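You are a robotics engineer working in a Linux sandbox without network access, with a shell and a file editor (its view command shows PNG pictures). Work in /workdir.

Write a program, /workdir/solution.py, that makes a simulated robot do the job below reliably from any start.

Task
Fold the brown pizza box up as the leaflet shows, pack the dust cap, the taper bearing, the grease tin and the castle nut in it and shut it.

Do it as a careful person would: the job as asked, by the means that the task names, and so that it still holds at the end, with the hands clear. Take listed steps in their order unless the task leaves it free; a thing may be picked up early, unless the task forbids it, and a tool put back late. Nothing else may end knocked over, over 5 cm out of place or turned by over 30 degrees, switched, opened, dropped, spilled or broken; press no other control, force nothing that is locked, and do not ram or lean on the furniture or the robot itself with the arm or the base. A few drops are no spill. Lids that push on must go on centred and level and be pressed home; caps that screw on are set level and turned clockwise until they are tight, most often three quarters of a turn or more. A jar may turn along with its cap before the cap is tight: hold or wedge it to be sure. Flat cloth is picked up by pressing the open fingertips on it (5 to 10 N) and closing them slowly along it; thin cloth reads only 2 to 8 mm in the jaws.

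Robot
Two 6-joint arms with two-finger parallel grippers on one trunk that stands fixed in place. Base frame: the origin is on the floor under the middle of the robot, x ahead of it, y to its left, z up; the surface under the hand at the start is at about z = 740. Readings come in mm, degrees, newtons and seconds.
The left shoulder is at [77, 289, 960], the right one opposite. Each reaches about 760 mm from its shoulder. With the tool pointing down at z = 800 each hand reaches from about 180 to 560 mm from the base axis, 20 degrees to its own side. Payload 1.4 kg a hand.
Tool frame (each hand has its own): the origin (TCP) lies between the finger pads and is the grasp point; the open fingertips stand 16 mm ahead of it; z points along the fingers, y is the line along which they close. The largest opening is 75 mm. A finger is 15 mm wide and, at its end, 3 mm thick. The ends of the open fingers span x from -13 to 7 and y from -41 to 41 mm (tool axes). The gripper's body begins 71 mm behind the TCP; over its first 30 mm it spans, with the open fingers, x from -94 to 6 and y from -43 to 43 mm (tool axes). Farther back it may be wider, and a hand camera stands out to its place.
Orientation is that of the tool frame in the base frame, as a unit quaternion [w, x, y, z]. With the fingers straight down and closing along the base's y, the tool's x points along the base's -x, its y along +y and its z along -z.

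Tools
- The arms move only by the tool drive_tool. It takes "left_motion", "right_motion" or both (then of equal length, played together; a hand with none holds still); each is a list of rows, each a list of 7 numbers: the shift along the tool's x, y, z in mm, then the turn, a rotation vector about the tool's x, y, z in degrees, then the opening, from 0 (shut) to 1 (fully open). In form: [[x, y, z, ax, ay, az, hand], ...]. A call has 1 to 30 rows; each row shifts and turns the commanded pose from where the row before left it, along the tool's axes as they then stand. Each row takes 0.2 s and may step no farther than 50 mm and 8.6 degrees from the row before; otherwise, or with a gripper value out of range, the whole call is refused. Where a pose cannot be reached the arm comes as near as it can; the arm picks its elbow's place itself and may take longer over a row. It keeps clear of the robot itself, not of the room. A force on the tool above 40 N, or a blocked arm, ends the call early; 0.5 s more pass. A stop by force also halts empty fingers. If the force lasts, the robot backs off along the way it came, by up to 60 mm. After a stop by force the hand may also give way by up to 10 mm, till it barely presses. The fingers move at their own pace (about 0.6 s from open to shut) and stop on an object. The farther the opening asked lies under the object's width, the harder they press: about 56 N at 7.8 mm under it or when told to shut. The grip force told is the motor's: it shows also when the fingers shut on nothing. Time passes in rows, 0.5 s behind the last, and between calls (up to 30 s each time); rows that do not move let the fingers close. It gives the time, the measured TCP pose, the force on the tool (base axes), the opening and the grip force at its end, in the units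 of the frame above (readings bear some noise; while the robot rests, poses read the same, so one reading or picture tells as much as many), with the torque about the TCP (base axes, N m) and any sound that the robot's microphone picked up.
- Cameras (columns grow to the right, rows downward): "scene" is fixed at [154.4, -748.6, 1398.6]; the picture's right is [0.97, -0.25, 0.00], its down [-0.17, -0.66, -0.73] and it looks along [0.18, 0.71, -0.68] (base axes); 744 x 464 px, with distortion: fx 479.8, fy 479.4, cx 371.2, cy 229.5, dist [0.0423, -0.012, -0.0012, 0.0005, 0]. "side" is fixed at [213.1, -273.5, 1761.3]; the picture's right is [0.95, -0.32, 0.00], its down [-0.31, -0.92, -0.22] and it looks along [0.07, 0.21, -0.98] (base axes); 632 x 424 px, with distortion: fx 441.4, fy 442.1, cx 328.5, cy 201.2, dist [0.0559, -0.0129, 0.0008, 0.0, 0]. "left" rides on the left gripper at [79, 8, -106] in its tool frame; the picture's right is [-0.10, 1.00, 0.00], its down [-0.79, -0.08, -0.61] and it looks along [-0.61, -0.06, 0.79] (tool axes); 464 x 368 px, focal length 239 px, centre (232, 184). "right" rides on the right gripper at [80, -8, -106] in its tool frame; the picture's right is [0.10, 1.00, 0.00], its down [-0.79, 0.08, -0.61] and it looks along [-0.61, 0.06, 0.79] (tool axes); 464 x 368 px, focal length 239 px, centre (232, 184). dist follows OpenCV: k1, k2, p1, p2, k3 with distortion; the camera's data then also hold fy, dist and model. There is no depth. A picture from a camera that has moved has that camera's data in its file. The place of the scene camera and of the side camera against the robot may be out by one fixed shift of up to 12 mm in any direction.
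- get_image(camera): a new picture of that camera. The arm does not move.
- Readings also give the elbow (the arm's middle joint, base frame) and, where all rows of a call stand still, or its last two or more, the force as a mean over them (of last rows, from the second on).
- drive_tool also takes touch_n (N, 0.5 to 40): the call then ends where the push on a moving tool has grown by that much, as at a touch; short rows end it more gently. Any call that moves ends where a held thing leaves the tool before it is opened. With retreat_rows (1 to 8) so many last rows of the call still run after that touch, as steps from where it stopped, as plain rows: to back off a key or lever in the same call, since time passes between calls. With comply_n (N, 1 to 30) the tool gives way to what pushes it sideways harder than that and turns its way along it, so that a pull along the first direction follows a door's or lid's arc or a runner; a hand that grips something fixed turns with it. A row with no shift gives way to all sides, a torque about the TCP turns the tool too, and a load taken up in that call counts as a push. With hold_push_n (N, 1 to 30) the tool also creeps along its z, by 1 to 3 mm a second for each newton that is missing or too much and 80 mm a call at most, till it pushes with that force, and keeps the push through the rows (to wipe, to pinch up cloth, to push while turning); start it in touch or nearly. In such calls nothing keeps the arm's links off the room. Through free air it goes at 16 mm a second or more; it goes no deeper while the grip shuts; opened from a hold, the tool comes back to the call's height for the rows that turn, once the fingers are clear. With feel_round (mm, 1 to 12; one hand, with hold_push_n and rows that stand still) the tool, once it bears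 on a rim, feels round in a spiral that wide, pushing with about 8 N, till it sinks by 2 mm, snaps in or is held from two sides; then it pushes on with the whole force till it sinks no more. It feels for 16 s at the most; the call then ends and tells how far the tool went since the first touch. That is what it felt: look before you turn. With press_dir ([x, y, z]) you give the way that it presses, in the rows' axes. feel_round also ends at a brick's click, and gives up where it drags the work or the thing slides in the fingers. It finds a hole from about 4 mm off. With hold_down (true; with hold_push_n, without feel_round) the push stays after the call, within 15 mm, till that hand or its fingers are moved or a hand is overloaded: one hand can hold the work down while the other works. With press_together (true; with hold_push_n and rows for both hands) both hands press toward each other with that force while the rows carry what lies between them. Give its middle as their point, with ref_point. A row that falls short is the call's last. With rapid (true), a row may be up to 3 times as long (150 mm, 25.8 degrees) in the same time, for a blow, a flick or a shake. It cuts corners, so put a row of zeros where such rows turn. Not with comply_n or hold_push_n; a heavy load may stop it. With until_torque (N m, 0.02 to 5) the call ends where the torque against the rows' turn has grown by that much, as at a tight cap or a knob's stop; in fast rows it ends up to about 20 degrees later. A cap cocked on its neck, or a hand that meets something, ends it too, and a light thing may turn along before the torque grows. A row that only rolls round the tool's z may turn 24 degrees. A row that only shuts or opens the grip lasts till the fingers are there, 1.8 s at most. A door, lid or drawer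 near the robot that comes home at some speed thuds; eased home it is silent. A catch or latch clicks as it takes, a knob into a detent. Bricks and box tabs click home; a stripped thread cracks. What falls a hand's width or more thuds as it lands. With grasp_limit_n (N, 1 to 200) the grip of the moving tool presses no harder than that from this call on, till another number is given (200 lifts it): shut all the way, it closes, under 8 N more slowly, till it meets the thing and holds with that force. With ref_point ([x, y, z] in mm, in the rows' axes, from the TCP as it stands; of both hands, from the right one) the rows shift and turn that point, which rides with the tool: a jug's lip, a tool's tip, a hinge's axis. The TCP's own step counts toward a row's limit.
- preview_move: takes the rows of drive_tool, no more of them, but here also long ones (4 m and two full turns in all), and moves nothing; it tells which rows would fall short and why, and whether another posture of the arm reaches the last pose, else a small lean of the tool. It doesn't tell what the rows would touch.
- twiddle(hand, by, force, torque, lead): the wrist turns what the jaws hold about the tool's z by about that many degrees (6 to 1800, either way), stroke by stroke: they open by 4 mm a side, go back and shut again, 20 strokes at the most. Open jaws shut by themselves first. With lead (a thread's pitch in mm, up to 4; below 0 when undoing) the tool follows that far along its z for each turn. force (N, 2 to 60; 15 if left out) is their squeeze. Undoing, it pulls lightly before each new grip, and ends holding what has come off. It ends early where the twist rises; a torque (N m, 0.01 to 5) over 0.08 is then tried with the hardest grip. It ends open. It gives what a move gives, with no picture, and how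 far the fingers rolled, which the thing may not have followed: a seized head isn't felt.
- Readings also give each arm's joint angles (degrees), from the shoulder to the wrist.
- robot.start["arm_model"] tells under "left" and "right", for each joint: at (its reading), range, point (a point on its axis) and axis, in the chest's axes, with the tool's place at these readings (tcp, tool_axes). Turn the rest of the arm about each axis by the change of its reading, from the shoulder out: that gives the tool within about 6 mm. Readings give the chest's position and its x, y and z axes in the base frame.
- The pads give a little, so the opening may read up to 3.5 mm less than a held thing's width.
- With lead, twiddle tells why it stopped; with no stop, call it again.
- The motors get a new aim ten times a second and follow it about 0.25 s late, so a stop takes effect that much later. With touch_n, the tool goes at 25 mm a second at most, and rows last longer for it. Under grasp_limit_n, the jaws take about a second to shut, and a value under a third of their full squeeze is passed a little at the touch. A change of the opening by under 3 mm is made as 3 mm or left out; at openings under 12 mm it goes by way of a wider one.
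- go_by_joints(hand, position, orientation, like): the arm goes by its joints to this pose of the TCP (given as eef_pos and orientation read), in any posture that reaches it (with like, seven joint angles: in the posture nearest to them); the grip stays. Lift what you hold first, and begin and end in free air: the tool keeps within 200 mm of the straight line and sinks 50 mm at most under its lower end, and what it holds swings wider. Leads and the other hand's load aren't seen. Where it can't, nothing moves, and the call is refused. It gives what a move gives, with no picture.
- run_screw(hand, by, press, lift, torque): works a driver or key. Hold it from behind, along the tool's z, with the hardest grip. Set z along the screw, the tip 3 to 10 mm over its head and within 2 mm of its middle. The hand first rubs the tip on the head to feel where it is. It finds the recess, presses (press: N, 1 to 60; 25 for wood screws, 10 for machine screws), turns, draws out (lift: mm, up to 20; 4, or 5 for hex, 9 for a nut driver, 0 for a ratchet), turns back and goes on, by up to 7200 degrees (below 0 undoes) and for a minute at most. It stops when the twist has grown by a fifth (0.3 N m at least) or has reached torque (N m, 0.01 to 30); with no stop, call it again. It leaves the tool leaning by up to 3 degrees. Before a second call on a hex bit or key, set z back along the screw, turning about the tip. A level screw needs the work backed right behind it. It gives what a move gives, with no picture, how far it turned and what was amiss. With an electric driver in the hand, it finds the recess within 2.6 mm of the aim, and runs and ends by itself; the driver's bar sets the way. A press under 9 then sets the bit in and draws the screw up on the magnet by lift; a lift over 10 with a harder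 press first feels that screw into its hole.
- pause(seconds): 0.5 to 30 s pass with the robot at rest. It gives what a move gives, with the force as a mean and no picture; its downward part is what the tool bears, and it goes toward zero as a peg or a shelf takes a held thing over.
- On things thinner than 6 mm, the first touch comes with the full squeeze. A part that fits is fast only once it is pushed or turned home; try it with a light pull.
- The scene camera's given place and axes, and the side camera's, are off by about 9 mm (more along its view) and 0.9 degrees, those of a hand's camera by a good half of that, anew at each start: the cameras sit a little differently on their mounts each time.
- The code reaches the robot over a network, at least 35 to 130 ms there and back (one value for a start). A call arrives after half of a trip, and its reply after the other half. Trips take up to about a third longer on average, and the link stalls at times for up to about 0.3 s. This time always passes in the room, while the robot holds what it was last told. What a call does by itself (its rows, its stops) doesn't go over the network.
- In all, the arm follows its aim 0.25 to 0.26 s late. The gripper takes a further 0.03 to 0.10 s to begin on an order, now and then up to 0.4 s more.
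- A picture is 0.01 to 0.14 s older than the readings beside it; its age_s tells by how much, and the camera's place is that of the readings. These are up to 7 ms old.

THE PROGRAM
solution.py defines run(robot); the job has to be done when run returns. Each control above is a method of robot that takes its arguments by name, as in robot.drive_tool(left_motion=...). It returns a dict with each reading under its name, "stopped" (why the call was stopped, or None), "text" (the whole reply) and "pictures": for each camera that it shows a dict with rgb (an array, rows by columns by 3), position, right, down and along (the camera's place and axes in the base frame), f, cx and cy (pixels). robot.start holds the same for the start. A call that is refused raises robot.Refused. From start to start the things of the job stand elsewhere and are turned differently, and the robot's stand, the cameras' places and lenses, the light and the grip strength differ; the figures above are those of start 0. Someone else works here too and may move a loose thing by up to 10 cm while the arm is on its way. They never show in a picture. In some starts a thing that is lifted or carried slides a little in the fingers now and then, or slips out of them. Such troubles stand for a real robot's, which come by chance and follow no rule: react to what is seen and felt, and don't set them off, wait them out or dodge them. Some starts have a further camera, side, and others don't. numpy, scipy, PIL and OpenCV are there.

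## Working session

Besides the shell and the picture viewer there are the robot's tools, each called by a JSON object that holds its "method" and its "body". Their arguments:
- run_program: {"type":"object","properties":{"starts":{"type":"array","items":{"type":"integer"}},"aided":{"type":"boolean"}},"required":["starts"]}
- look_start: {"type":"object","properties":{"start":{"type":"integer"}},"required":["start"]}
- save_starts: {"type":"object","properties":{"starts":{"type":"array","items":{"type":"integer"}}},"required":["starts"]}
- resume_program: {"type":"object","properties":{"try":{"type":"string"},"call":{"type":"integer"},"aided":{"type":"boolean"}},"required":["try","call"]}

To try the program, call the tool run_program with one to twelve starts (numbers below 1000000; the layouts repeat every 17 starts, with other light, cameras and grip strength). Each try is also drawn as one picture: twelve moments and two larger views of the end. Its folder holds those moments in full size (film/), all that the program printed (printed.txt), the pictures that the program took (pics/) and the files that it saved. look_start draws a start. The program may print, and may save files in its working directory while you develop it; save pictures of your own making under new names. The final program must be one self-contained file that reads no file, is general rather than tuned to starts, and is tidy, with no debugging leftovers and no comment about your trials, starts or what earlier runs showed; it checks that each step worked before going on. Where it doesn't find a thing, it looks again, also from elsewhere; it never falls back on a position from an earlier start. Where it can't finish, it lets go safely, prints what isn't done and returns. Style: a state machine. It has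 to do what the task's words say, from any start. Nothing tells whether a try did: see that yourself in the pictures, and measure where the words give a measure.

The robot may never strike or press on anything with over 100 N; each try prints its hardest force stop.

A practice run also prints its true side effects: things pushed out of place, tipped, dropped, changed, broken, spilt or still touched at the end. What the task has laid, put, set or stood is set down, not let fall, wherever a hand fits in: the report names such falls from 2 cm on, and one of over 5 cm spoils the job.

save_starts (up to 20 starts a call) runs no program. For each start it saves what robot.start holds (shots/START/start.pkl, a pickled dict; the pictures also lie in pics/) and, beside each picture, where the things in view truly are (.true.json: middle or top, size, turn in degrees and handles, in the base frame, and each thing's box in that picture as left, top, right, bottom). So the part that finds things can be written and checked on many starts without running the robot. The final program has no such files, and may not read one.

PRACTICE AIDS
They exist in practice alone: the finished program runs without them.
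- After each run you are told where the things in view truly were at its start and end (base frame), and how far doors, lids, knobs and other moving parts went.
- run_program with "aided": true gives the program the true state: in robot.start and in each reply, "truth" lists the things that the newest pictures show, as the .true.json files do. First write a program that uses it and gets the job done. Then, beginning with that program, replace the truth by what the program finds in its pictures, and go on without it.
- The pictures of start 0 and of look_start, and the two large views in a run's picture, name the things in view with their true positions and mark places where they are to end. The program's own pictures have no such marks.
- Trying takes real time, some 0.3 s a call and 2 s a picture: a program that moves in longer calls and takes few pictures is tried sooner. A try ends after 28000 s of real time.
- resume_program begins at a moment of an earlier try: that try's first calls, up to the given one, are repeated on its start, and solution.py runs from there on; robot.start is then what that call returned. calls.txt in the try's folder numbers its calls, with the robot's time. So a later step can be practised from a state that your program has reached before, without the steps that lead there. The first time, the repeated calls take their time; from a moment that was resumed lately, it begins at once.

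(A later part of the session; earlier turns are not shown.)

```bash
cd /workdir; grep -n "def drag" -A70 w/job.py; grep -n "def astray" -A25 w/job.py; grep -n "def attempt" -A14 w/job.py
```

```text
88:    def drag(self, goal):
89-        """Slide the blank under the shut fingers of both hands until it lies like goal."""
90-        boxes = [self.box.towards(goal, share) for share in np.linspace(0, 1, 5)]
91-        cloud = self.box.cloud()
92-        around, standing = self.obstacles(box=False), cKDTree(np.vstack([cloud[cloud[:, 2] > TABLE + 12], self.wall[:1]]))
93-
94-        def track(spot, heading, lean):
95-            turn = self.leaning(heading, lean)
96-            return [Way(box.point(vec(*spot, CARD)), rotation(UP * (box.yaw - self.box.yaw)) @ turn, 0) for box in boxes]
97-
98-        def best_track(arm, end, places):
99-            def merit(choice):
100-                ways = track(*choice)
101-                return (min(3 * arm.leeway([ways[0].but(UP * 70), *ways]), self.gap(arm, ways, around),
102-                            self.gap(arm, ways[:1], standing), 25) - choice[2] / 10 - abs(choice[0][0]) / 50)
103-
104-            return track(*max((((u, v), (-toward, end, 0), lean) for u in (0, -45, 45) for v in places
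105-                               for toward in (0, 1, 3) for lean in (0, 25)), key=merit))
106-
107-        self.park()
108-        started = self.box.angles["front"] > 4
109-        tracks = {self.front: best_track(self.front, -1, (-15,) if started else (-115, -165)),
110-                  self.rear: best_track(self.rear, 1, (260,) if started else (180, 250))}
111-        self.worked()
112-        for arm, ways in tracks.items():
113-            self.pin(arm, ways[0], 11)
114-            taut = self.box.direction(FRONTWARD if arm is self.front else REARWARD)
115-            tracks[arm] = [way.but(arm.now.tip - ways[0].tip, force=arm.aim.force + taut) for way in ways[1:]]
116-        self.box = boxes[-1]
117-        self.body.move(tracks, mm=12, degrees=3)
118-        for _ in range(6):
119-            if all(norm((arm.aim.tip - arm.now.tip)[:2]) < 4 for arm in tracks):
120-                break
121-            self.body.move({arm: [arm.aim.but(force=arm.aim.force + self.body.correction(arm))] for arm in tracks})
122-        self.body.move({arm: self.lift_off(arm, 70) for arm in tracks}, mm=8)
123-
124-    # ---- the sides
125-    def prise(self, roll=21):
126-        """Straddle the near crease, pinch the flap's edge against the fingertip on the blank, and roll it up."""
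127-        arm, crease = self.front, self.at(-84, -55)
128-        outward, side = self.box.direction(NEARWARD), self.box.direction(FRONTWARD)
129-
130-        def way(inset, height, tilt, span, push=0.0, grip=None):
131-            tip = crease - inset * outward + height * UP + (outward * cos(tilt) + UP * sin(tilt)) * span / 2
132-            return Way(tip, axes(outward * sin(tilt) - UP * cos(tilt), side), span if grip is None else grip, -push * UP)
133-
134-        def edge(angle, tilt, inset):
135-            """The flap's edge as seen from the inner fingertip: along the jaws, and up the fingers."""
136-            far, high = inset + WALL * cos(angle) + CARD / 2 * sin(angle), WALL * sin(angle) - CARD / 2 * (1 + cos(angle))
137-            return far * cos(tilt) + high * sin(tilt), high * cos(tilt) - far * sin(tilt)
138-
139-        def inset_now():
140-            now = arm.now
141-            return (crease - now.tip + now.turn[:, 1] * np.sign(now.turn[:, 1] @ outward) * now.grip / 2) @ outward
142-
143-        inset, tilt, angle = 20.0, -2.5, 0.0
144-        span = edge(angle, tilt, inset)[0]
145-        wide = min(OPEN, span + 3)
146-        self.travel(arm, way(inset, 14, tilt, wide))
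147-        self.worked({"near": 7})
148-        self.go(arm, way(inset, 8, tilt, wide), way(inset, CARD, tilt, wide), *[way(inset, CARD, tilt, wide, 6)] * 2, mm=10)
149-        push = 22 + self.bear(arm, way(inset, CARD, tilt, wide), 22)
150-        self.go(arm, *[way(inset, CARD, tilt, span, push, 0)] * 4, grasp_limit_n=15)
151-        self.trace(arm, "closed", inset_now())
152-        inset = inset_now()
153-        depth, path = edge(angle, tilt, inset)[1], []
154-        for tilt in np.arange(tilt + 3, roll + 1, 3):
155-            while edge(angle, tilt, inset)[1] < depth:
156-                angle += 0.25
157-            path.append(way(inset, CARD, tilt, edge(angle, tilt, inset)[0], push + 4, 0))
158-        self.go(arm, *path)
709:    def astray(self, goal, mm=14, degrees=5):
710-        return norm(self.box.centre - goal.centre) > mm or abs(self.box.yaw - goal.yaw) > degrees
711-
712-    def square_up(self):
713-        """Look, and bring the box back to its working pose if it has strayed."""
714-        self.look()
715-        while self.astray(self.home()):
716-            self.attempt("box's place", 12)
717-            self.drag(self.home())
718-            self.look()
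719-
720-    def finding(self):
721-        self.attempt("search", 4)
722-        self.box, self.parts = self.find_blank(), {}
723-        self.calibrate(10, 35)
724-        self.find_parts()
725-        self.worked()
726-        return "clearing"
727-
728-    def clearing(self):
729-        home = self.home()
730-        swept = [self.box.towards(home, share).cloud() for share in np.linspace(0, 1, 9)]
731-        needed = cKDTree(np.vstack([*swept, [home.point(p) for p in grid((-150, -290), (151, 401), 15, 0).reshape(-1, 3)]]))
732-        for name, place in self.parts.items():
733-            if needed.query(place)[0] < 45 or norm((place - self.nearest_arm(place).points[0])[:2]) > 470:
734-                self.locate(name)
697:    def attempt(self, what, most):
698-        """Counts a try at something, and gives the number of earlier ones."""
699-        self.tries[what] += 1
700-        if self.tries[what] > most:
701-            raise Hopeless(f"{most} tries at the {what} have failed")
702-        return self.tries[what] - 1
703-
704-    def home(self, least_x=376.0, yaw=0.0):
705-        """The pose in which the box is worked on."""
706-        flip = self.box.flip
707-        return Box(np.clip(self.edge + 75, least_x, 410), -59 * flip, yaw * flip, flip)
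708-
709-    def astray(self, goal, mm=14, degrees=5):
710-        return norm(self.box.centre - goal.centre) > mm or abs(self.box.yaw - goal.yaw) > degrees
711-
```

```bash
cd /workdir; ls; ls -d tries/085* 2>/dev/null || ls -d */085*
```

```text
old
pics
runs
shots
solution.py
start0
w
runs/085_start37
runs/085_start39
runs/085_start41
runs/085_start43
```

```bash
cd /workdir; sed -n 1,88p w/job.py; sed -n 786,865p w/job.py
```

```text
from room import *

# ---------------------------------------------------------------- handwork

FRONTWARD, REARWARD, NEARWARD = (0, -1, 0), (0, 1, 0), (-1, 0, 0)
SIDES = {"near": -1, "far": 1}
WALL = 51.0
FLEX = 0.5  # mm by which the readings run ahead of the fingertips for each newton asked for
SIDE_MOMENT = 215.0  # N mm that it takes to fold a side
SET_SHARE, SET_FROM = 0.64, 15.0  # a crease keeps this share of what it was bent beyond this angle


def toe(turn):
    """How far the lowest corner of a fingertip lies below its middle."""
    return 5.5 * abs(turn[2, 0])


def settled(peak):
    """The angle to which a crease springs back."""
    return max(0.0, min(SET_SHARE * (peak - SET_FROM), 0.58 * peak))


def hinge_of_lid(back):
    return vec(89, 1.5) + WALL * slope(back)


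class Hands(Worker):
    """The single pieces of work. Each begins and ends with the hands free, unless it says otherwise."""

    BEARING = 8.0  # N of upward load from which the fingers count as bearing on something

    def __init__(self, robot):
        super().__init__(robot)
        self.pinned = None  # the arm that holds the blank down, and where its fingertips landed
        self.source, self.spare_height = None, 0.0  # the grip in which the held part was taken, and how far above it

    # ---- holding the blank down
    def bear(self, arm, way, push):
        """Press down at a waypoint until the arm reads about this push. Gives how much more had to be asked for."""
        more = 0.0
        for _ in range(4):
            self.go(arm, *[way.but(force=-(push + more) * UP)] * 2)
            self.trace(arm, "bear", push + more)
            if arm.load[2] > push - 4:
                break
            more += min(7.0, push - 1 - arm.load[2])
        return -arm.aim.force[2] - push

    def pin(self, arm, way, push):
        way = way.but(UP * toe(way.turn))
        self.travel(arm, way.but(UP * 12))
        self.go(arm, way, way.but(force=-5 * UP), way.but(force=-5 * UP), mm=5)
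        self.expect(arm.now.tip[2] - way.tip[2] < 12, "the holding fingers have not landed on the card")
        self.bear(arm, way.but(tip=arm.now.tip), push)
        self.pinned = arm, arm.now.tip

    def lift_off(self, arm, height):
        free = arm.aim.but(tip=arm.now.tip, force=NO_FORCE)
        return [free, free.but(UP * 15), free.but(UP * height, pace=30)]

    def unpin(self, height=70):
        arm, _ = self.pinned
        self.go(arm, *self.lift_off(arm, height), mm=8)

    def dwell(self):
        """Give a bent crease time to take its set."""
        self.body.take(self.robot.pause(seconds=4))

    def drift(self):
        """How far the blank has slid since it was pinned."""
        arm, tip = self.pinned
        return (arm.now.tip - tip - FLEX * arm.aim.force) * LEVEL

    def braced(self, arm, ways):
        """Follow waypoints relative to the pinned blank, with the holding hand taking up the push."""
        holder, _ = self.pinned
        path = [way.but(self.drift(), pace=way.pace) for way in ways]
        brace = [holder.aim.but(force=holder.aim.force * UP - 0.6 * way.force * LEVEL) for way in ways]
        self.body.move({arm: path, holder: brace}, mm=10)

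    def ease_back(self, arm, ways):
        """Go back along waypoints while the force dies away."""
        holder, force = self.pinned[0], arm.aim.force
        shares = np.linspace(1, 0, len(ways) + 1)[1:] ** 2
        self.body.move({arm: [way.but(self.drift(), force=force * share) for way, share in zip(ways, shares)],
                        holder: [holder.aim.but(force=holder.aim.force * vec(share, share, 1)) for share in shares]}, mm=12)

    def drag(self, goal):
            self.pinch_front()
            self.rock()
        else:
            self.roll_over()
        self.seat()
        return "front_wall"

    def back_wall(self):
        self.look()
        if self.box.angles["back"] + self.box.angles["lid"] > 50:
            return "wings"
        self.take_box()
        self.slew(self.home())
        self.raise_lid(45 + 3 * self.attempt("back wall", 4))
        self.slew(self.home(397, 28))
        return "back_wall"

    def hold_at(self, goal):
        """Look at the box, held in this pose."""
        if not self.front.holds or self.astray(goal):
            if not self.front.holds:
                self.look()
            self.take_box()
            self.slew(goal)
        self.look()

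    def wings(self):
        self.hold_at(self.home(397, 28))
        for side in ("far", "near"):
            name = f"{side} wing"
            if self.box.angles[name] < 88 - 2 * self.tries[name]:
                self.turn_wing(side, 161 + 3 * min(2, self.attempt(name, 5)))
                return "wings"
        return "flap"

    def flap(self):
        self.hold_at(self.home(390, -3))
        if self.box.angles["flap"] < 45:
            self.attempt("flap", 4)
            self.turn_flap(112)
            return "flap"
        self.release_box()
        return "packing"

    def packing(self):
        self.look()
        for name in PARTS:
            if name not in self.packed:
                earlier = self.attempt(f"packing of the {name}", 6)
                self.locate(name)
                end = np.sign(self.box.local(self.parts[name])[1])
                slots = [self.at(*slot) for slot in sorted(SLOTS, key=lambda slot: -slot[1] * end)]
                slots = [slot for slot in slots if all(norm(slot - self.parts[other]) > 52 for other in self.packed)]
                if earlier < 3 or not self.box.contains(self.parts[name], 30):
                    self.carry(name, slots, (0,) if earlier < 2 else LEANS, 70, 1.5 * min(3, earlier))
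                self.packed.add(name)
                return "packing"
        self.worked()
        self.look()
        self.packed = {name for name, place in self.parts.items()
                       if max(filled(picture, self.box, place) for picture in self.pictures) > 0.25}
        return "shutting" if len(self.packed) == len(PARTS) else "packing"

    def shutting(self):
        self.look()
        shut = self.box.angles["back"] + self.box.angles["lid"]
        if self.tries["last press"] and shut > 174.5 - 1.5 * self.tries["last press"]:
            self.expect(self.box.angles["flap"] > 60, "the flap is not tucked in")
            return "done"
        if shut > 168:
            self.attempt("last press", 3)
            self.press_lid()
        else:
            self.attempt("lid", 5)
            self.close_lid()
        return "shutting"


def run(robot):
    Job(robot).run()
```

```bash
cd /workdir; grep -n "" runs/085_start37/printed.txt | head -60 | cut -c1-220; sed -n 1,340p w/core.py
```

```text
1:
2:#0 finding t0 cal20 edge 302 foot 750 cap1,3 bea-2,3 tin3,-0 nut-1,-0 
3:#75 clearing t139 bea-3,2 tin2,1 nut0,1 
4:#118 placing t212 [128 520 -95 21] [153? 432 -68 14] [163 T0+6 I0-6 nb0-4 nw0+14] [186 417 -65 10 T0+6 I-0-6 nw0+14] [209 406 -63 8 T0+6 I-0-6 nw0+14] [231 401 -62 7 T0+6 I-0-6 nw0+14] [253 398 -62 6 T0+6 I-0-6 nw0+14]
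5:#384 sides t795 [401 T0+6 I-0-6 N9+5 nw0+14] [437 T0+6 I-0-6 N94 nf-41-3 nb-41 nw0+14] [458 391 -61 4 T0+6 I-0-5 nw0+14] [481 387 -60 3 T0+6 I-0-5 nw0+14] [503 T0+6 I-0-5 nw0+14 F15] [539 T0+6 I-0-5 nw0+14 F93 ff-40 fb
6:#539 ears t1118 [568 T0+5 I-0-5 N90 nf89+3 nw0+14 F90 ff85+2] [603 T0+5 I-0-5 N90 nb88 nw0+14 F90 fb87] 
7:#603 front_wall t1341 [624 W14 T1+3 I-0-4 nw0+14] >heard: click, click 
8:#644 back_wall t1460 [654 387 -64 4 nw0+14] lid(0 w0 F0) [675 e4,0,0.1 B41 L17 nw0+11] 
9:#675 wings t1538 [690 e4,-0,0.5 B39 L16 nw0+7 fw92] [705 e4,-2,-0.2 B38 L17+2 nw91] 
10:#705 flap t1633 [714 390 -63 -2 e3,-3,-0.2] [728 e3,-2,0.7 B8 L15 fl63] 
11:#729 packing t1696 cap2,-0 bea1,1 tin2,3 nut1,1 [798 390 -59 -3] 
12:#798 shutting t1832 lid[ 2.  5. -5.](0 w0 F3) [824 B88 L93 fl87+29] [838 B88 L93 fl87+29 nb90-4 fb90-4] 
13:!The box is folded, packed and shut. 
14:end #838 t1939 cpu182
import re
from collections import Counter

import numpy as np
import cv2
from scipy import ndimage
from scipy.spatial import cKDTree
from scipy.spatial.transform import Rotation

# ---------------------------------------------------------------- geometry

UP = np.array([0.0, 0.0, 1.0])
LEVEL = np.array([1.0, 1.0, 0.0])


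def sin(degrees):
    return np.sin(np.radians(degrees))


def cos(degrees):
    return np.cos(np.radians(degrees))


def tan(degrees):
    return np.tan(np.radians(degrees))


def vec(*values):
    return np.array(values, float)


def slope(degrees):
    return vec(cos(degrees), sin(degrees))


def norm(v):
    return float(np.linalg.norm(v))


def unit(v):
    return np.asarray(v, float) / norm(v)


def limited(v, most):
    return v * min(1.0, most / max(norm(v), 1e-9))


def rotation(rotvec):
    """Matrix of a rotation vector given in degrees."""
    return cv2.Rodrigues(np.radians(np.asarray(rotvec, float)))[0]


def rotvec(matrix):
    skew = vec(matrix[2, 1] - matrix[1, 2], matrix[0, 2] - matrix[2, 0], matrix[1, 0] - matrix[0, 1]) / 2
    if np.trace(matrix) < 0:
        return np.degrees(Rotation.from_matrix(matrix).as_rotvec())
    return skew * np.degrees(np.arctan2(norm(skew), (np.trace(matrix) - 1) / 2)) / max(norm(skew), 1e-12)


def axes(z, x):
    """Tool axes with the fingers along z and the camera side towards x."""
    z = unit(z)
    y = unit(np.cross(z, x))
    return np.column_stack([np.cross(y, z), y, z])


def apart(points, a, b):
    """How far points lie from the stretch between a and b."""
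    shares = np.clip((points - a) @ (b - a) / norm(b - a) ** 2, 0, 1)
    return np.linalg.norm(points - a - shares[:, None] * (b - a), axis=1)


def camera_pose(shot):
    return np.array(shot["position"], float), axes(shot["along"], shot["right"])


class Trouble(Exception):
    """A step has not gone as planned."""


class Hopeless(Trouble):
    """A step has failed too often to be tried again."""


# -------------------------------------------------------------------- arms

JOINTS = [0, 1, 3, 4, 5, 6]
JOINT_STIFFNESS = vec(250, 380, 240, 22, 14.5, 11)  # N m per radian
LEAST_ELBOW = 30.0  # degrees; with a straighter arm the readings cannot be trusted
TIP = vec(0, 0, 16)
OPEN = 75.0
TABLE = 740.0
NO_FORCE = np.zeros(3)
GIVE = vec(0, 0, 2.5)  # the readings lie this much too low once the fingertips bear on something
PLATFORM_FRONT, PLATFORM_LOW, PLATFORM_TOP = 170.0, 800.0, 860.0  # the slab that the arms stand on

# Shapes in the tool's axes, from the fingertips; a ball is x, y, z and a radius. A finger's y counts from its pad.
FINGER_HULL = np.array([(6, 0, 0), (6, 3, 0), (-5, 0, 0), (-5, 3, 0), (6, 0, -74), (6, 28, -74), (-94, 0, -74), (-94, 24, -74)])
PALM_HULL = np.array([(x, y, z) for x in (-94, 2) for y in (-42, 42) for z in (-83, -110)])
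FINGER_BALLS = np.array([(0, 1.5, -5, 6), (-6, 3, -20, 11), (-8, 8, -42, 13), (-34, 8, -48, 14), (-8, 12, -62, 14),
                         (-44, 12, -64, 14), (-78, 12, -74, 14)])
HAND_BALLS = np.array([(x, y, z, 12) for x in (-82, -44, -6) for y in (-40, 0, 40) for z in (-81, -108)]
                      + [(85, 0, -131, 22), (40, 0, -136, 12), (-44, 0, -146, 34), (-44, 0, -181, 38)], float)
CARGO_BALLS = np.array([(x, y, -10, 11) for x, y in ((0, 0), (17, 0), (-17, 0))], float)


def both_fingers(shape, opening):
    shape = shape + np.eye(shape.shape[1])[1] * opening / 2
    return shape, shape * (1 - 2 * np.eye(shape.shape[1])[1])


class Way:
    """A waypoint: the point between the fingertips, tool axes, opening in mm, the force to exert,
    and the pace in mm per row at which it is approached."""

    def __init__(self, tip, turn, grip, force=NO_FORCE, pace=None):
        self.tip, self.turn, self.pace = np.array(tip, float), turn, pace
        self.grip, self.force = float(grip), np.array(force, float)

    def but(self, shift=0.0, **changes):
        values = dict(tip=self.tip + shift, turn=self.turn, grip=self.grip, force=self.force)
        return Way(**{**values, **changes})

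    def towards(self, other, share):
        turn = self.turn @ rotation(rotvec(self.turn.T @ other.turn) * share)
        mix = lambda a, b: a + (b - a) * share
        return Way(mix(self.tip, other.tip), turn, mix(self.grip, other.grip), mix(self.force, other.force))


class Arm:
    """One arm: its kinematics, the errors of its readings, and its springy joints."""

    def __init__(self, start, name):
        model, chest = start["arm_model"][name], np.array(start["chest position"])
        self.name, self.side, self.holds = name, 1 if name == "left" else -1, None
        self.zero = np.array(model["at"])[JOINTS]
        self.limits = np.array(model["range"], float)[JOINTS]
        self.limits[2, 0] = LEAST_ELBOW
        self.points = np.array(model["point"])[JOINTS] + chest
        self.hinges = np.array([unit(axis) for axis in np.array(model["axis"])[JOINTS]])
        self.tcp = np.array(model["tcp"]) + chest
        left, _, right = np.linalg.svd(np.array(model["tool_axes"]).T)
        self.tool = left @ right
        self.berth = 8.0  # mm to be kept from the robot's own body
        self.errors = np.zeros(18)  # joint offsets, shift and turn of the shoulder, shift and turn of the camera
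        self.read(start)
        (tcp, turn), (eye, facing) = self.reading, camera_pose(start["pictures"][name])
        self.mount = (eye - tcp) @ turn - TIP, turn.T @ facing
        self.settle(min(self.width, OPEN))

    def forward(self, joints):
        """TCP, tool axes, and a point and the direction of each joint's axis."""
        turn, shift, points, hinges = np.eye(3), np.zeros(3), [], []
        for point, hinge, angle in zip(self.points, self.hinges, joints - self.zero):
            points.append(turn @ point + shift)
            hinges.append(turn @ hinge)
            step = rotation(hinge * angle)
            shift = turn @ (point - step @ point) + shift
            turn = turn @ step
        return turn @ self.tcp + shift, turn @ self.tool, np.array(points), np.array(hinges)

    def inverse(self, tcp, turn, joints, margin=0.0, rounds=60):
        for _ in range(rounds):
            at, held, points, hinges = self.forward(joints)
            miss = np.r_[tcp - at, 200 * np.radians(rotvec(turn @ held.T))]
            if norm(miss) < 0.03:
                break
            jacobian = np.vstack([np.cross(hinges, at - points).T, 200 * hinges.T])
            step = np.degrees(jacobian.T @ np.linalg.solve(jacobian @ jacobian.T + 25 * np.eye(6), miss))
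            joints = joints + step * min(1.0, 15 / np.abs(step).max())
            joints = np.clip(joints, self.limits[:, 0] + margin, self.limits[:, 1] - margin)
        return joints, norm(miss)

    def true_pose(self, joints, errors=None):
        """Where the fingertips truly are at these joint readings."""
        errors = self.errors if errors is None else errors
        tcp, turn = self.forward(joints + errors[:6])[:2]
        base, shoulder = rotation(errors[9:12]), self.points[0]
        return base @ (tcp + turn @ TIP - shoulder) + shoulder + errors[6:9] + GIVE, base @ turn

    def camera(self, joints, errors=None):
        """Where the hand's camera truly is at these joint readings."""
        errors = self.errors if errors is None else errors
        tip, turn = self.true_pose(joints, errors)
        return tip - GIVE + turn @ (self.mount[0] + errors[12:15]), turn @ rotation(errors[15:18]) @ self.mount[1]

    def joints_for(self, way, near):
        """The joint readings at which the fingertips are truly at a waypoint, and by how much they miss."""
        base, shoulder = rotation(self.errors[9:12]), self.points[0]
        turn = base.T @ way.turn
        tcp = base.T @ (way.tip - GIVE - self.errors[6:9] - shoulder) + shoulder - turn @ TIP
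        joints, miss = self.inverse(tcp, turn, near + self.errors[:6], margin=-10)
        return joints - self.errors[:6], miss

    def tip_jacobian(self, joints):
        tcp, turn, points, hinges = self.forward(joints)
        return np.cross(hinges, tcp + turn @ TIP - points).T / 1000

    def softness(self):
        """How the fingertips yield to a force, in mm per N."""
        jacobian = self.tip_jacobian(self.aim_joints)
        return 1000 * jacobian @ np.diag(1 / JOINT_STIFFNESS) @ jacobian.T

    def read(self, reply):
        w, x, y, z = reply[self.name + "_orientation"]
        self.reading = np.array(reply[self.name + "_eef_pos"]), Rotation.from_quat([x, y, z, w]).as_matrix()
        self.joints = self.inverse(*self.reading, np.array(reply[self.name + "_joint angles"])[JOINTS], -10, 4)[0]
        self.width = reply[self.name + "_width"]
        self.load = np.array(reply[self.name + "_contact_force"])

    def settle(self, grip):
        """Take the measured pose as the commanded one."""
        self.command, self.aim_joints = self.reading, self.joints
        self.aim = Way(*self.true_pose(self.joints), grip)

    @property
    def now(self):
        return Way(*self.true_pose(self.joints), self.width)

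    def leeway(self, ways):
        """The least margin along waypoints: to the joints' limits in degrees, to the platform and to the upper arm."""
        joints, least = self.aim_joints * vec(1, 1, 1, 1, 1, 0), 99.0
        for way in ways:
            joints, miss = self.joints_for(way, joints)
            x, _, z = (way.tip + HAND_BALLS[:, :3] @ way.turn.T).T
            gaps = np.hypot(np.maximum(0, x - PLATFORM_FRONT), z - np.clip(z, PLATFORM_LOW, PLATFORM_TOP))
            tcp, turn, points, _ = self.forward(joints)
            hand, foot = tcp + (TIP + HAND_BALLS[:, :3]) @ turn.T, points[0] * LEVEL + PLATFORM_TOP * UP
            gaps = np.min([gaps, apart(hand, foot, points[1]) - 50, apart(hand, points[1], points[2]) - 46], 0)
            least = min(least, *(joints - self.limits[:, 0] - 2), *(self.limits[:, 1] - joints - 2), 99 - 100 * miss,
                        *(gaps - HAND_BALLS[:, 3] - self.berth) / 2, *(z - HAND_BALLS[:, 3] - TABLE) / 1.5)
        return least

    def balls(self, way, near):
        """Balls that enclose the fingers, the hand, the wrist and the forearm at a waypoint, and the joints there."""
        joints = self.joints_for(way, near)[0]
        tcp, turn, points, _ = self.forward(joints + self.errors[:6])
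        outward = unit(np.cross(turn[:, 2], np.cross(points[4] - points[5], turn[:, 2])))
        motor = points[4] + 28 * outward
        forearm = (np.vstack([np.linspace(points[2], points[3], 6), (points[3] + motor) / 2, motor]) - tcp) @ turn - TIP
        balls = np.vstack([*both_fingers(FINGER_BALLS, self.width if self.holds else way.grip), HAND_BALLS,
                           np.c_[forearm, np.full(8, 40)], CARGO_BALLS[:3 * bool(self.holds)]])
        return np.c_[way.tip + balls[:, :3] @ way.turn.T, balls[:, 3]], joints

    def swing(self, start, end):
        """Waypoints from start to end along which the joints move evenly and the fingertips do not sink."""
        first = self.joints_for(start, self.aim_joints)[0]
        last = self.joints_for(end, first * vec(1, 1, 1, 1, 1, 0))[0]
        count, ways = 1 + int(max(np.abs(last - first).max() / 14, norm(end.tip - start.tip) / 30)), []
        for share in np.arange(1, count) / count:
            tip, turn = self.true_pose(first + share * (last - first))
            tip[2] = max(tip[2], min(start.tip[2], end.tip[2]))
            ways.append(start.towards(end, share).but(tip=tip, turn=turn))
        return ways + [end]

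    def reaches(self, way):
        return self.leeway([way]) > 3

    def solve(self, way, near):
        """Joint readings at a waypoint, and the joint command that exerts its force there."""
        joints, miss = self.joints_for(way, near)
        loaded = joints + np.degrees(self.tip_jacobian(joints).T @ way.force / JOINT_STIFFNESS)
        if miss > 1 or (loaded < self.limits[:, 0] + 1).any() or (loaded > self.limits[:, 1] - 1).any():
            raise Trouble(f"the {self.name} hand cannot reach {way.tip.round()}")
        return joints, loaded


class Body:
    """Moves both arms along waypoints."""

    def __init__(self, robot):
        self.robot = robot
        self.arms = [Arm(robot.start, name) for name in ("left", "right")]
        self.reply = robot.start
        self.clicks = 0

    def other(self, arm):
        return self.arms[arm is self.arms[0]]

    def take(self, reply):
        self.reply = reply
        for arm in self.arms:
            arm.read(reply)
        return reply

    def plan(self, paths, mm, degrees):
        """Rows for each arm with the waypoint that each leads to, and the aim that stands after the last."""
        state = {arm: (arm.aim, arm.aim_joints, arm.command) for arm in paths}
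        rows = []
        for index in range(max(map(len, paths.values()))):
            legs = {arm: (state[arm][0], path[min(index, len(path) - 1)]) for arm, path in paths.items()}
            count = max(max(norm(b.tip - a.tip) / (b.pace or mm), norm(rotvec(a.turn.T @ b.turn)) / degrees,
                            norm(b.force - a.force) / 5) for a, b in legs.values())
            count = max(1, int(np.ceil(count - 0.01)))
            for step in range(1, count + 1):
                goals = {}
                for arm, (a, b) in legs.items():
                    way = a.towards(b, step / count)
                    joints, loaded = arm.solve(way, state[arm][1])
                    goals[arm] = way, joints, arm.forward(loaded)[:2]
                moves = {arm: (goals[arm][2][0] - state[arm][2][0], rotvec(state[arm][2][1].T @ goals[arm][2][1]))
                         for arm in paths}
                parts = 1 + int(max(max(norm(shift) / 48, norm(turn) / 8.4) for shift, turn in moves.values()))
                for part in range(parts):
                    row = {"waypoint": index}
                    for arm, (shift, turn) in moves.items():
                        held = state[arm][2][1] @ rotation(turn * part / parts)
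                        grip = np.clip(goals[arm][0].grip / OPEN, 0, 1)
                        row[arm] = [float(x) for x in (*held.T @ shift / parts, *turn / parts, grip)]
                    rows.append(row)
                state = goals
        return rows, state

    def move(self, paths, mm=30, degrees=7, **options):
        """Play the paths (arm: waypoints) together. A stop raises Trouble."""
        rows, state = self.plan(paths, mm, degrees)
        for first in range(0, len(rows), 30):
            motions = {arm.name + "_motion": [row[arm] for row in rows[first:first + 30]] for arm in paths}
            reply = self.take(self.robot.drive_tool(**motions, **options))
            self.clicks += reply["text"].count("click")
            if reply["stopped"] or "out of reach" in reply["text"]:
                for arm in paths:
                    arm.settle(min(arm.width, OPEN))
                    arm.berth += 6 * ("robot's body" in reply["text"] and arm.berth < 25)
                slip = re.search(r"row (\d+).*left the tool", reply["stopped"] or "")
                if slip and not any(arm.holds for arm in paths):
                    index = rows[first + int(slip.group(1)) - 1]["waypoint"]
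                    rest = {arm: path[min(index, len(path) - 1):] for arm, path in paths.items()}
                    return self.move(rest, mm, degrees, **options)
                for arm in paths if slip else ():
                    arm.holds = None
                raise Trouble(reply["stopped"] or [l for l in reply["text"].split("\n") if "reach" in l][0])
        for arm in paths:
            arm.aim, arm.aim_joints, arm.command = state[arm]

    def correction(self, arm):
        """The added level force that would bring the fingertips to their aim."""
        miss, softness = arm.aim.tip - arm.now.tip, arm.softness()
        return limited(0.9 * np.r_[np.linalg.solve(softness[:2, :2], miss[:2]), 0], 5)
```

```bash
cd /workdir; sed -n 4p runs/085_start37/printed.txt; sed -n 5p runs/085_start37/printed.txt; sed -n 1,5p runs/085_start37/calls.txt | cut -c1-300; sed -n 186,232p runs/085_start37/calls.txt | cut -c1-260
```

```text
#118 placing t212 [128 520 -95 21] [153? 432 -68 14] [163 T0+6 I0-6 nb0-4 nw0+14] [186 417 -65 10 T0+6 I-0-6 nw0+14] [209 406 -63 8 T0+6 I-0-6 nw0+14] [231 401 -62 7 T0+6 I-0-6 nw0+14] [253 398 -62 6 T0+6 I-0-6 nw0+14] [275 396 -62 6 T0+6 I-0-6 nw0+14] [297 395 -61 5 T0+6 I-0-6 nw0+14] [319 393 -61 5 T0+6 I-0-6 nw0+14] [341 390 -60 4 T0+6 I-0-6 nw0+14] cal35 
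#384 sides t795 [401 T0+6 I-0-6 N9+5 nw0+14] [437 T0+6 I-0-6 N94 nf-41-3 nb-41 nw0+14] [458 391 -61 4 T0+6 I-0-5 nw0+14] [481 387 -60 3 T0+6 I-0-5 nw0+14] [503 T0+6 I-0-5 nw0+14 F15] [539 T0+6 I-0-5 nw0+14 F93 ff-40 fb-40] 
1 3.0 s drive_tool
2 5.2 s drive_tool
3 5.2 s get_image
4 5.3 s get_image
5 9.0 s drive_tool
186 385.6 s drive_tool
187 392.5 s drive_tool
188 394.1 s drive_tool
189 395.3 s drive_tool
190 399.7 s drive_tool
191 401.2 s drive_tool
192 402.4 s drive_tool
193 404.6 s drive_tool
194 405.4 s drive_tool
195 406.2 s drive_tool
196 407.0 s drive_tool
197 407.8 s drive_tool
198 409.9 s drive_tool
199 413.9 s drive_tool
200 416.1 s drive_tool
201 416.2 s get_image
202 419.0 s drive_tool
203 419.0 s get_image
204 423.9 s drive_tool
205 427.4 s drive_tool
206 427.5 s get_image
207 430.7 s drive_tool
208 430.8 s get_image
209 432.8 s drive_tool
210 439.7 s drive_tool
211 441.3 s drive_tool
212 442.5 s drive_tool
213 446.9 s drive_tool
214 448.5 s drive_tool
215 449.6 s drive_tool
216 451.2 s drive_tool
217 452.1 s drive_tool
218 452.8 s drive_tool
219 453.6 s drive_tool
220 455.7 s drive_tool
221 459.8 s drive_tool
222 461.9 s drive_tool
223 462.0 s get_image
224 464.8 s drive_tool
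225 464.9 s get_image
226 469.7 s drive_tool
227 473.3 s drive_tool
228 473.3 s get_image
229 476.5 s drive_tool
230 476.6 s get_image
231 478.6 s drive_tool
232 485.4 s drive_tool
```

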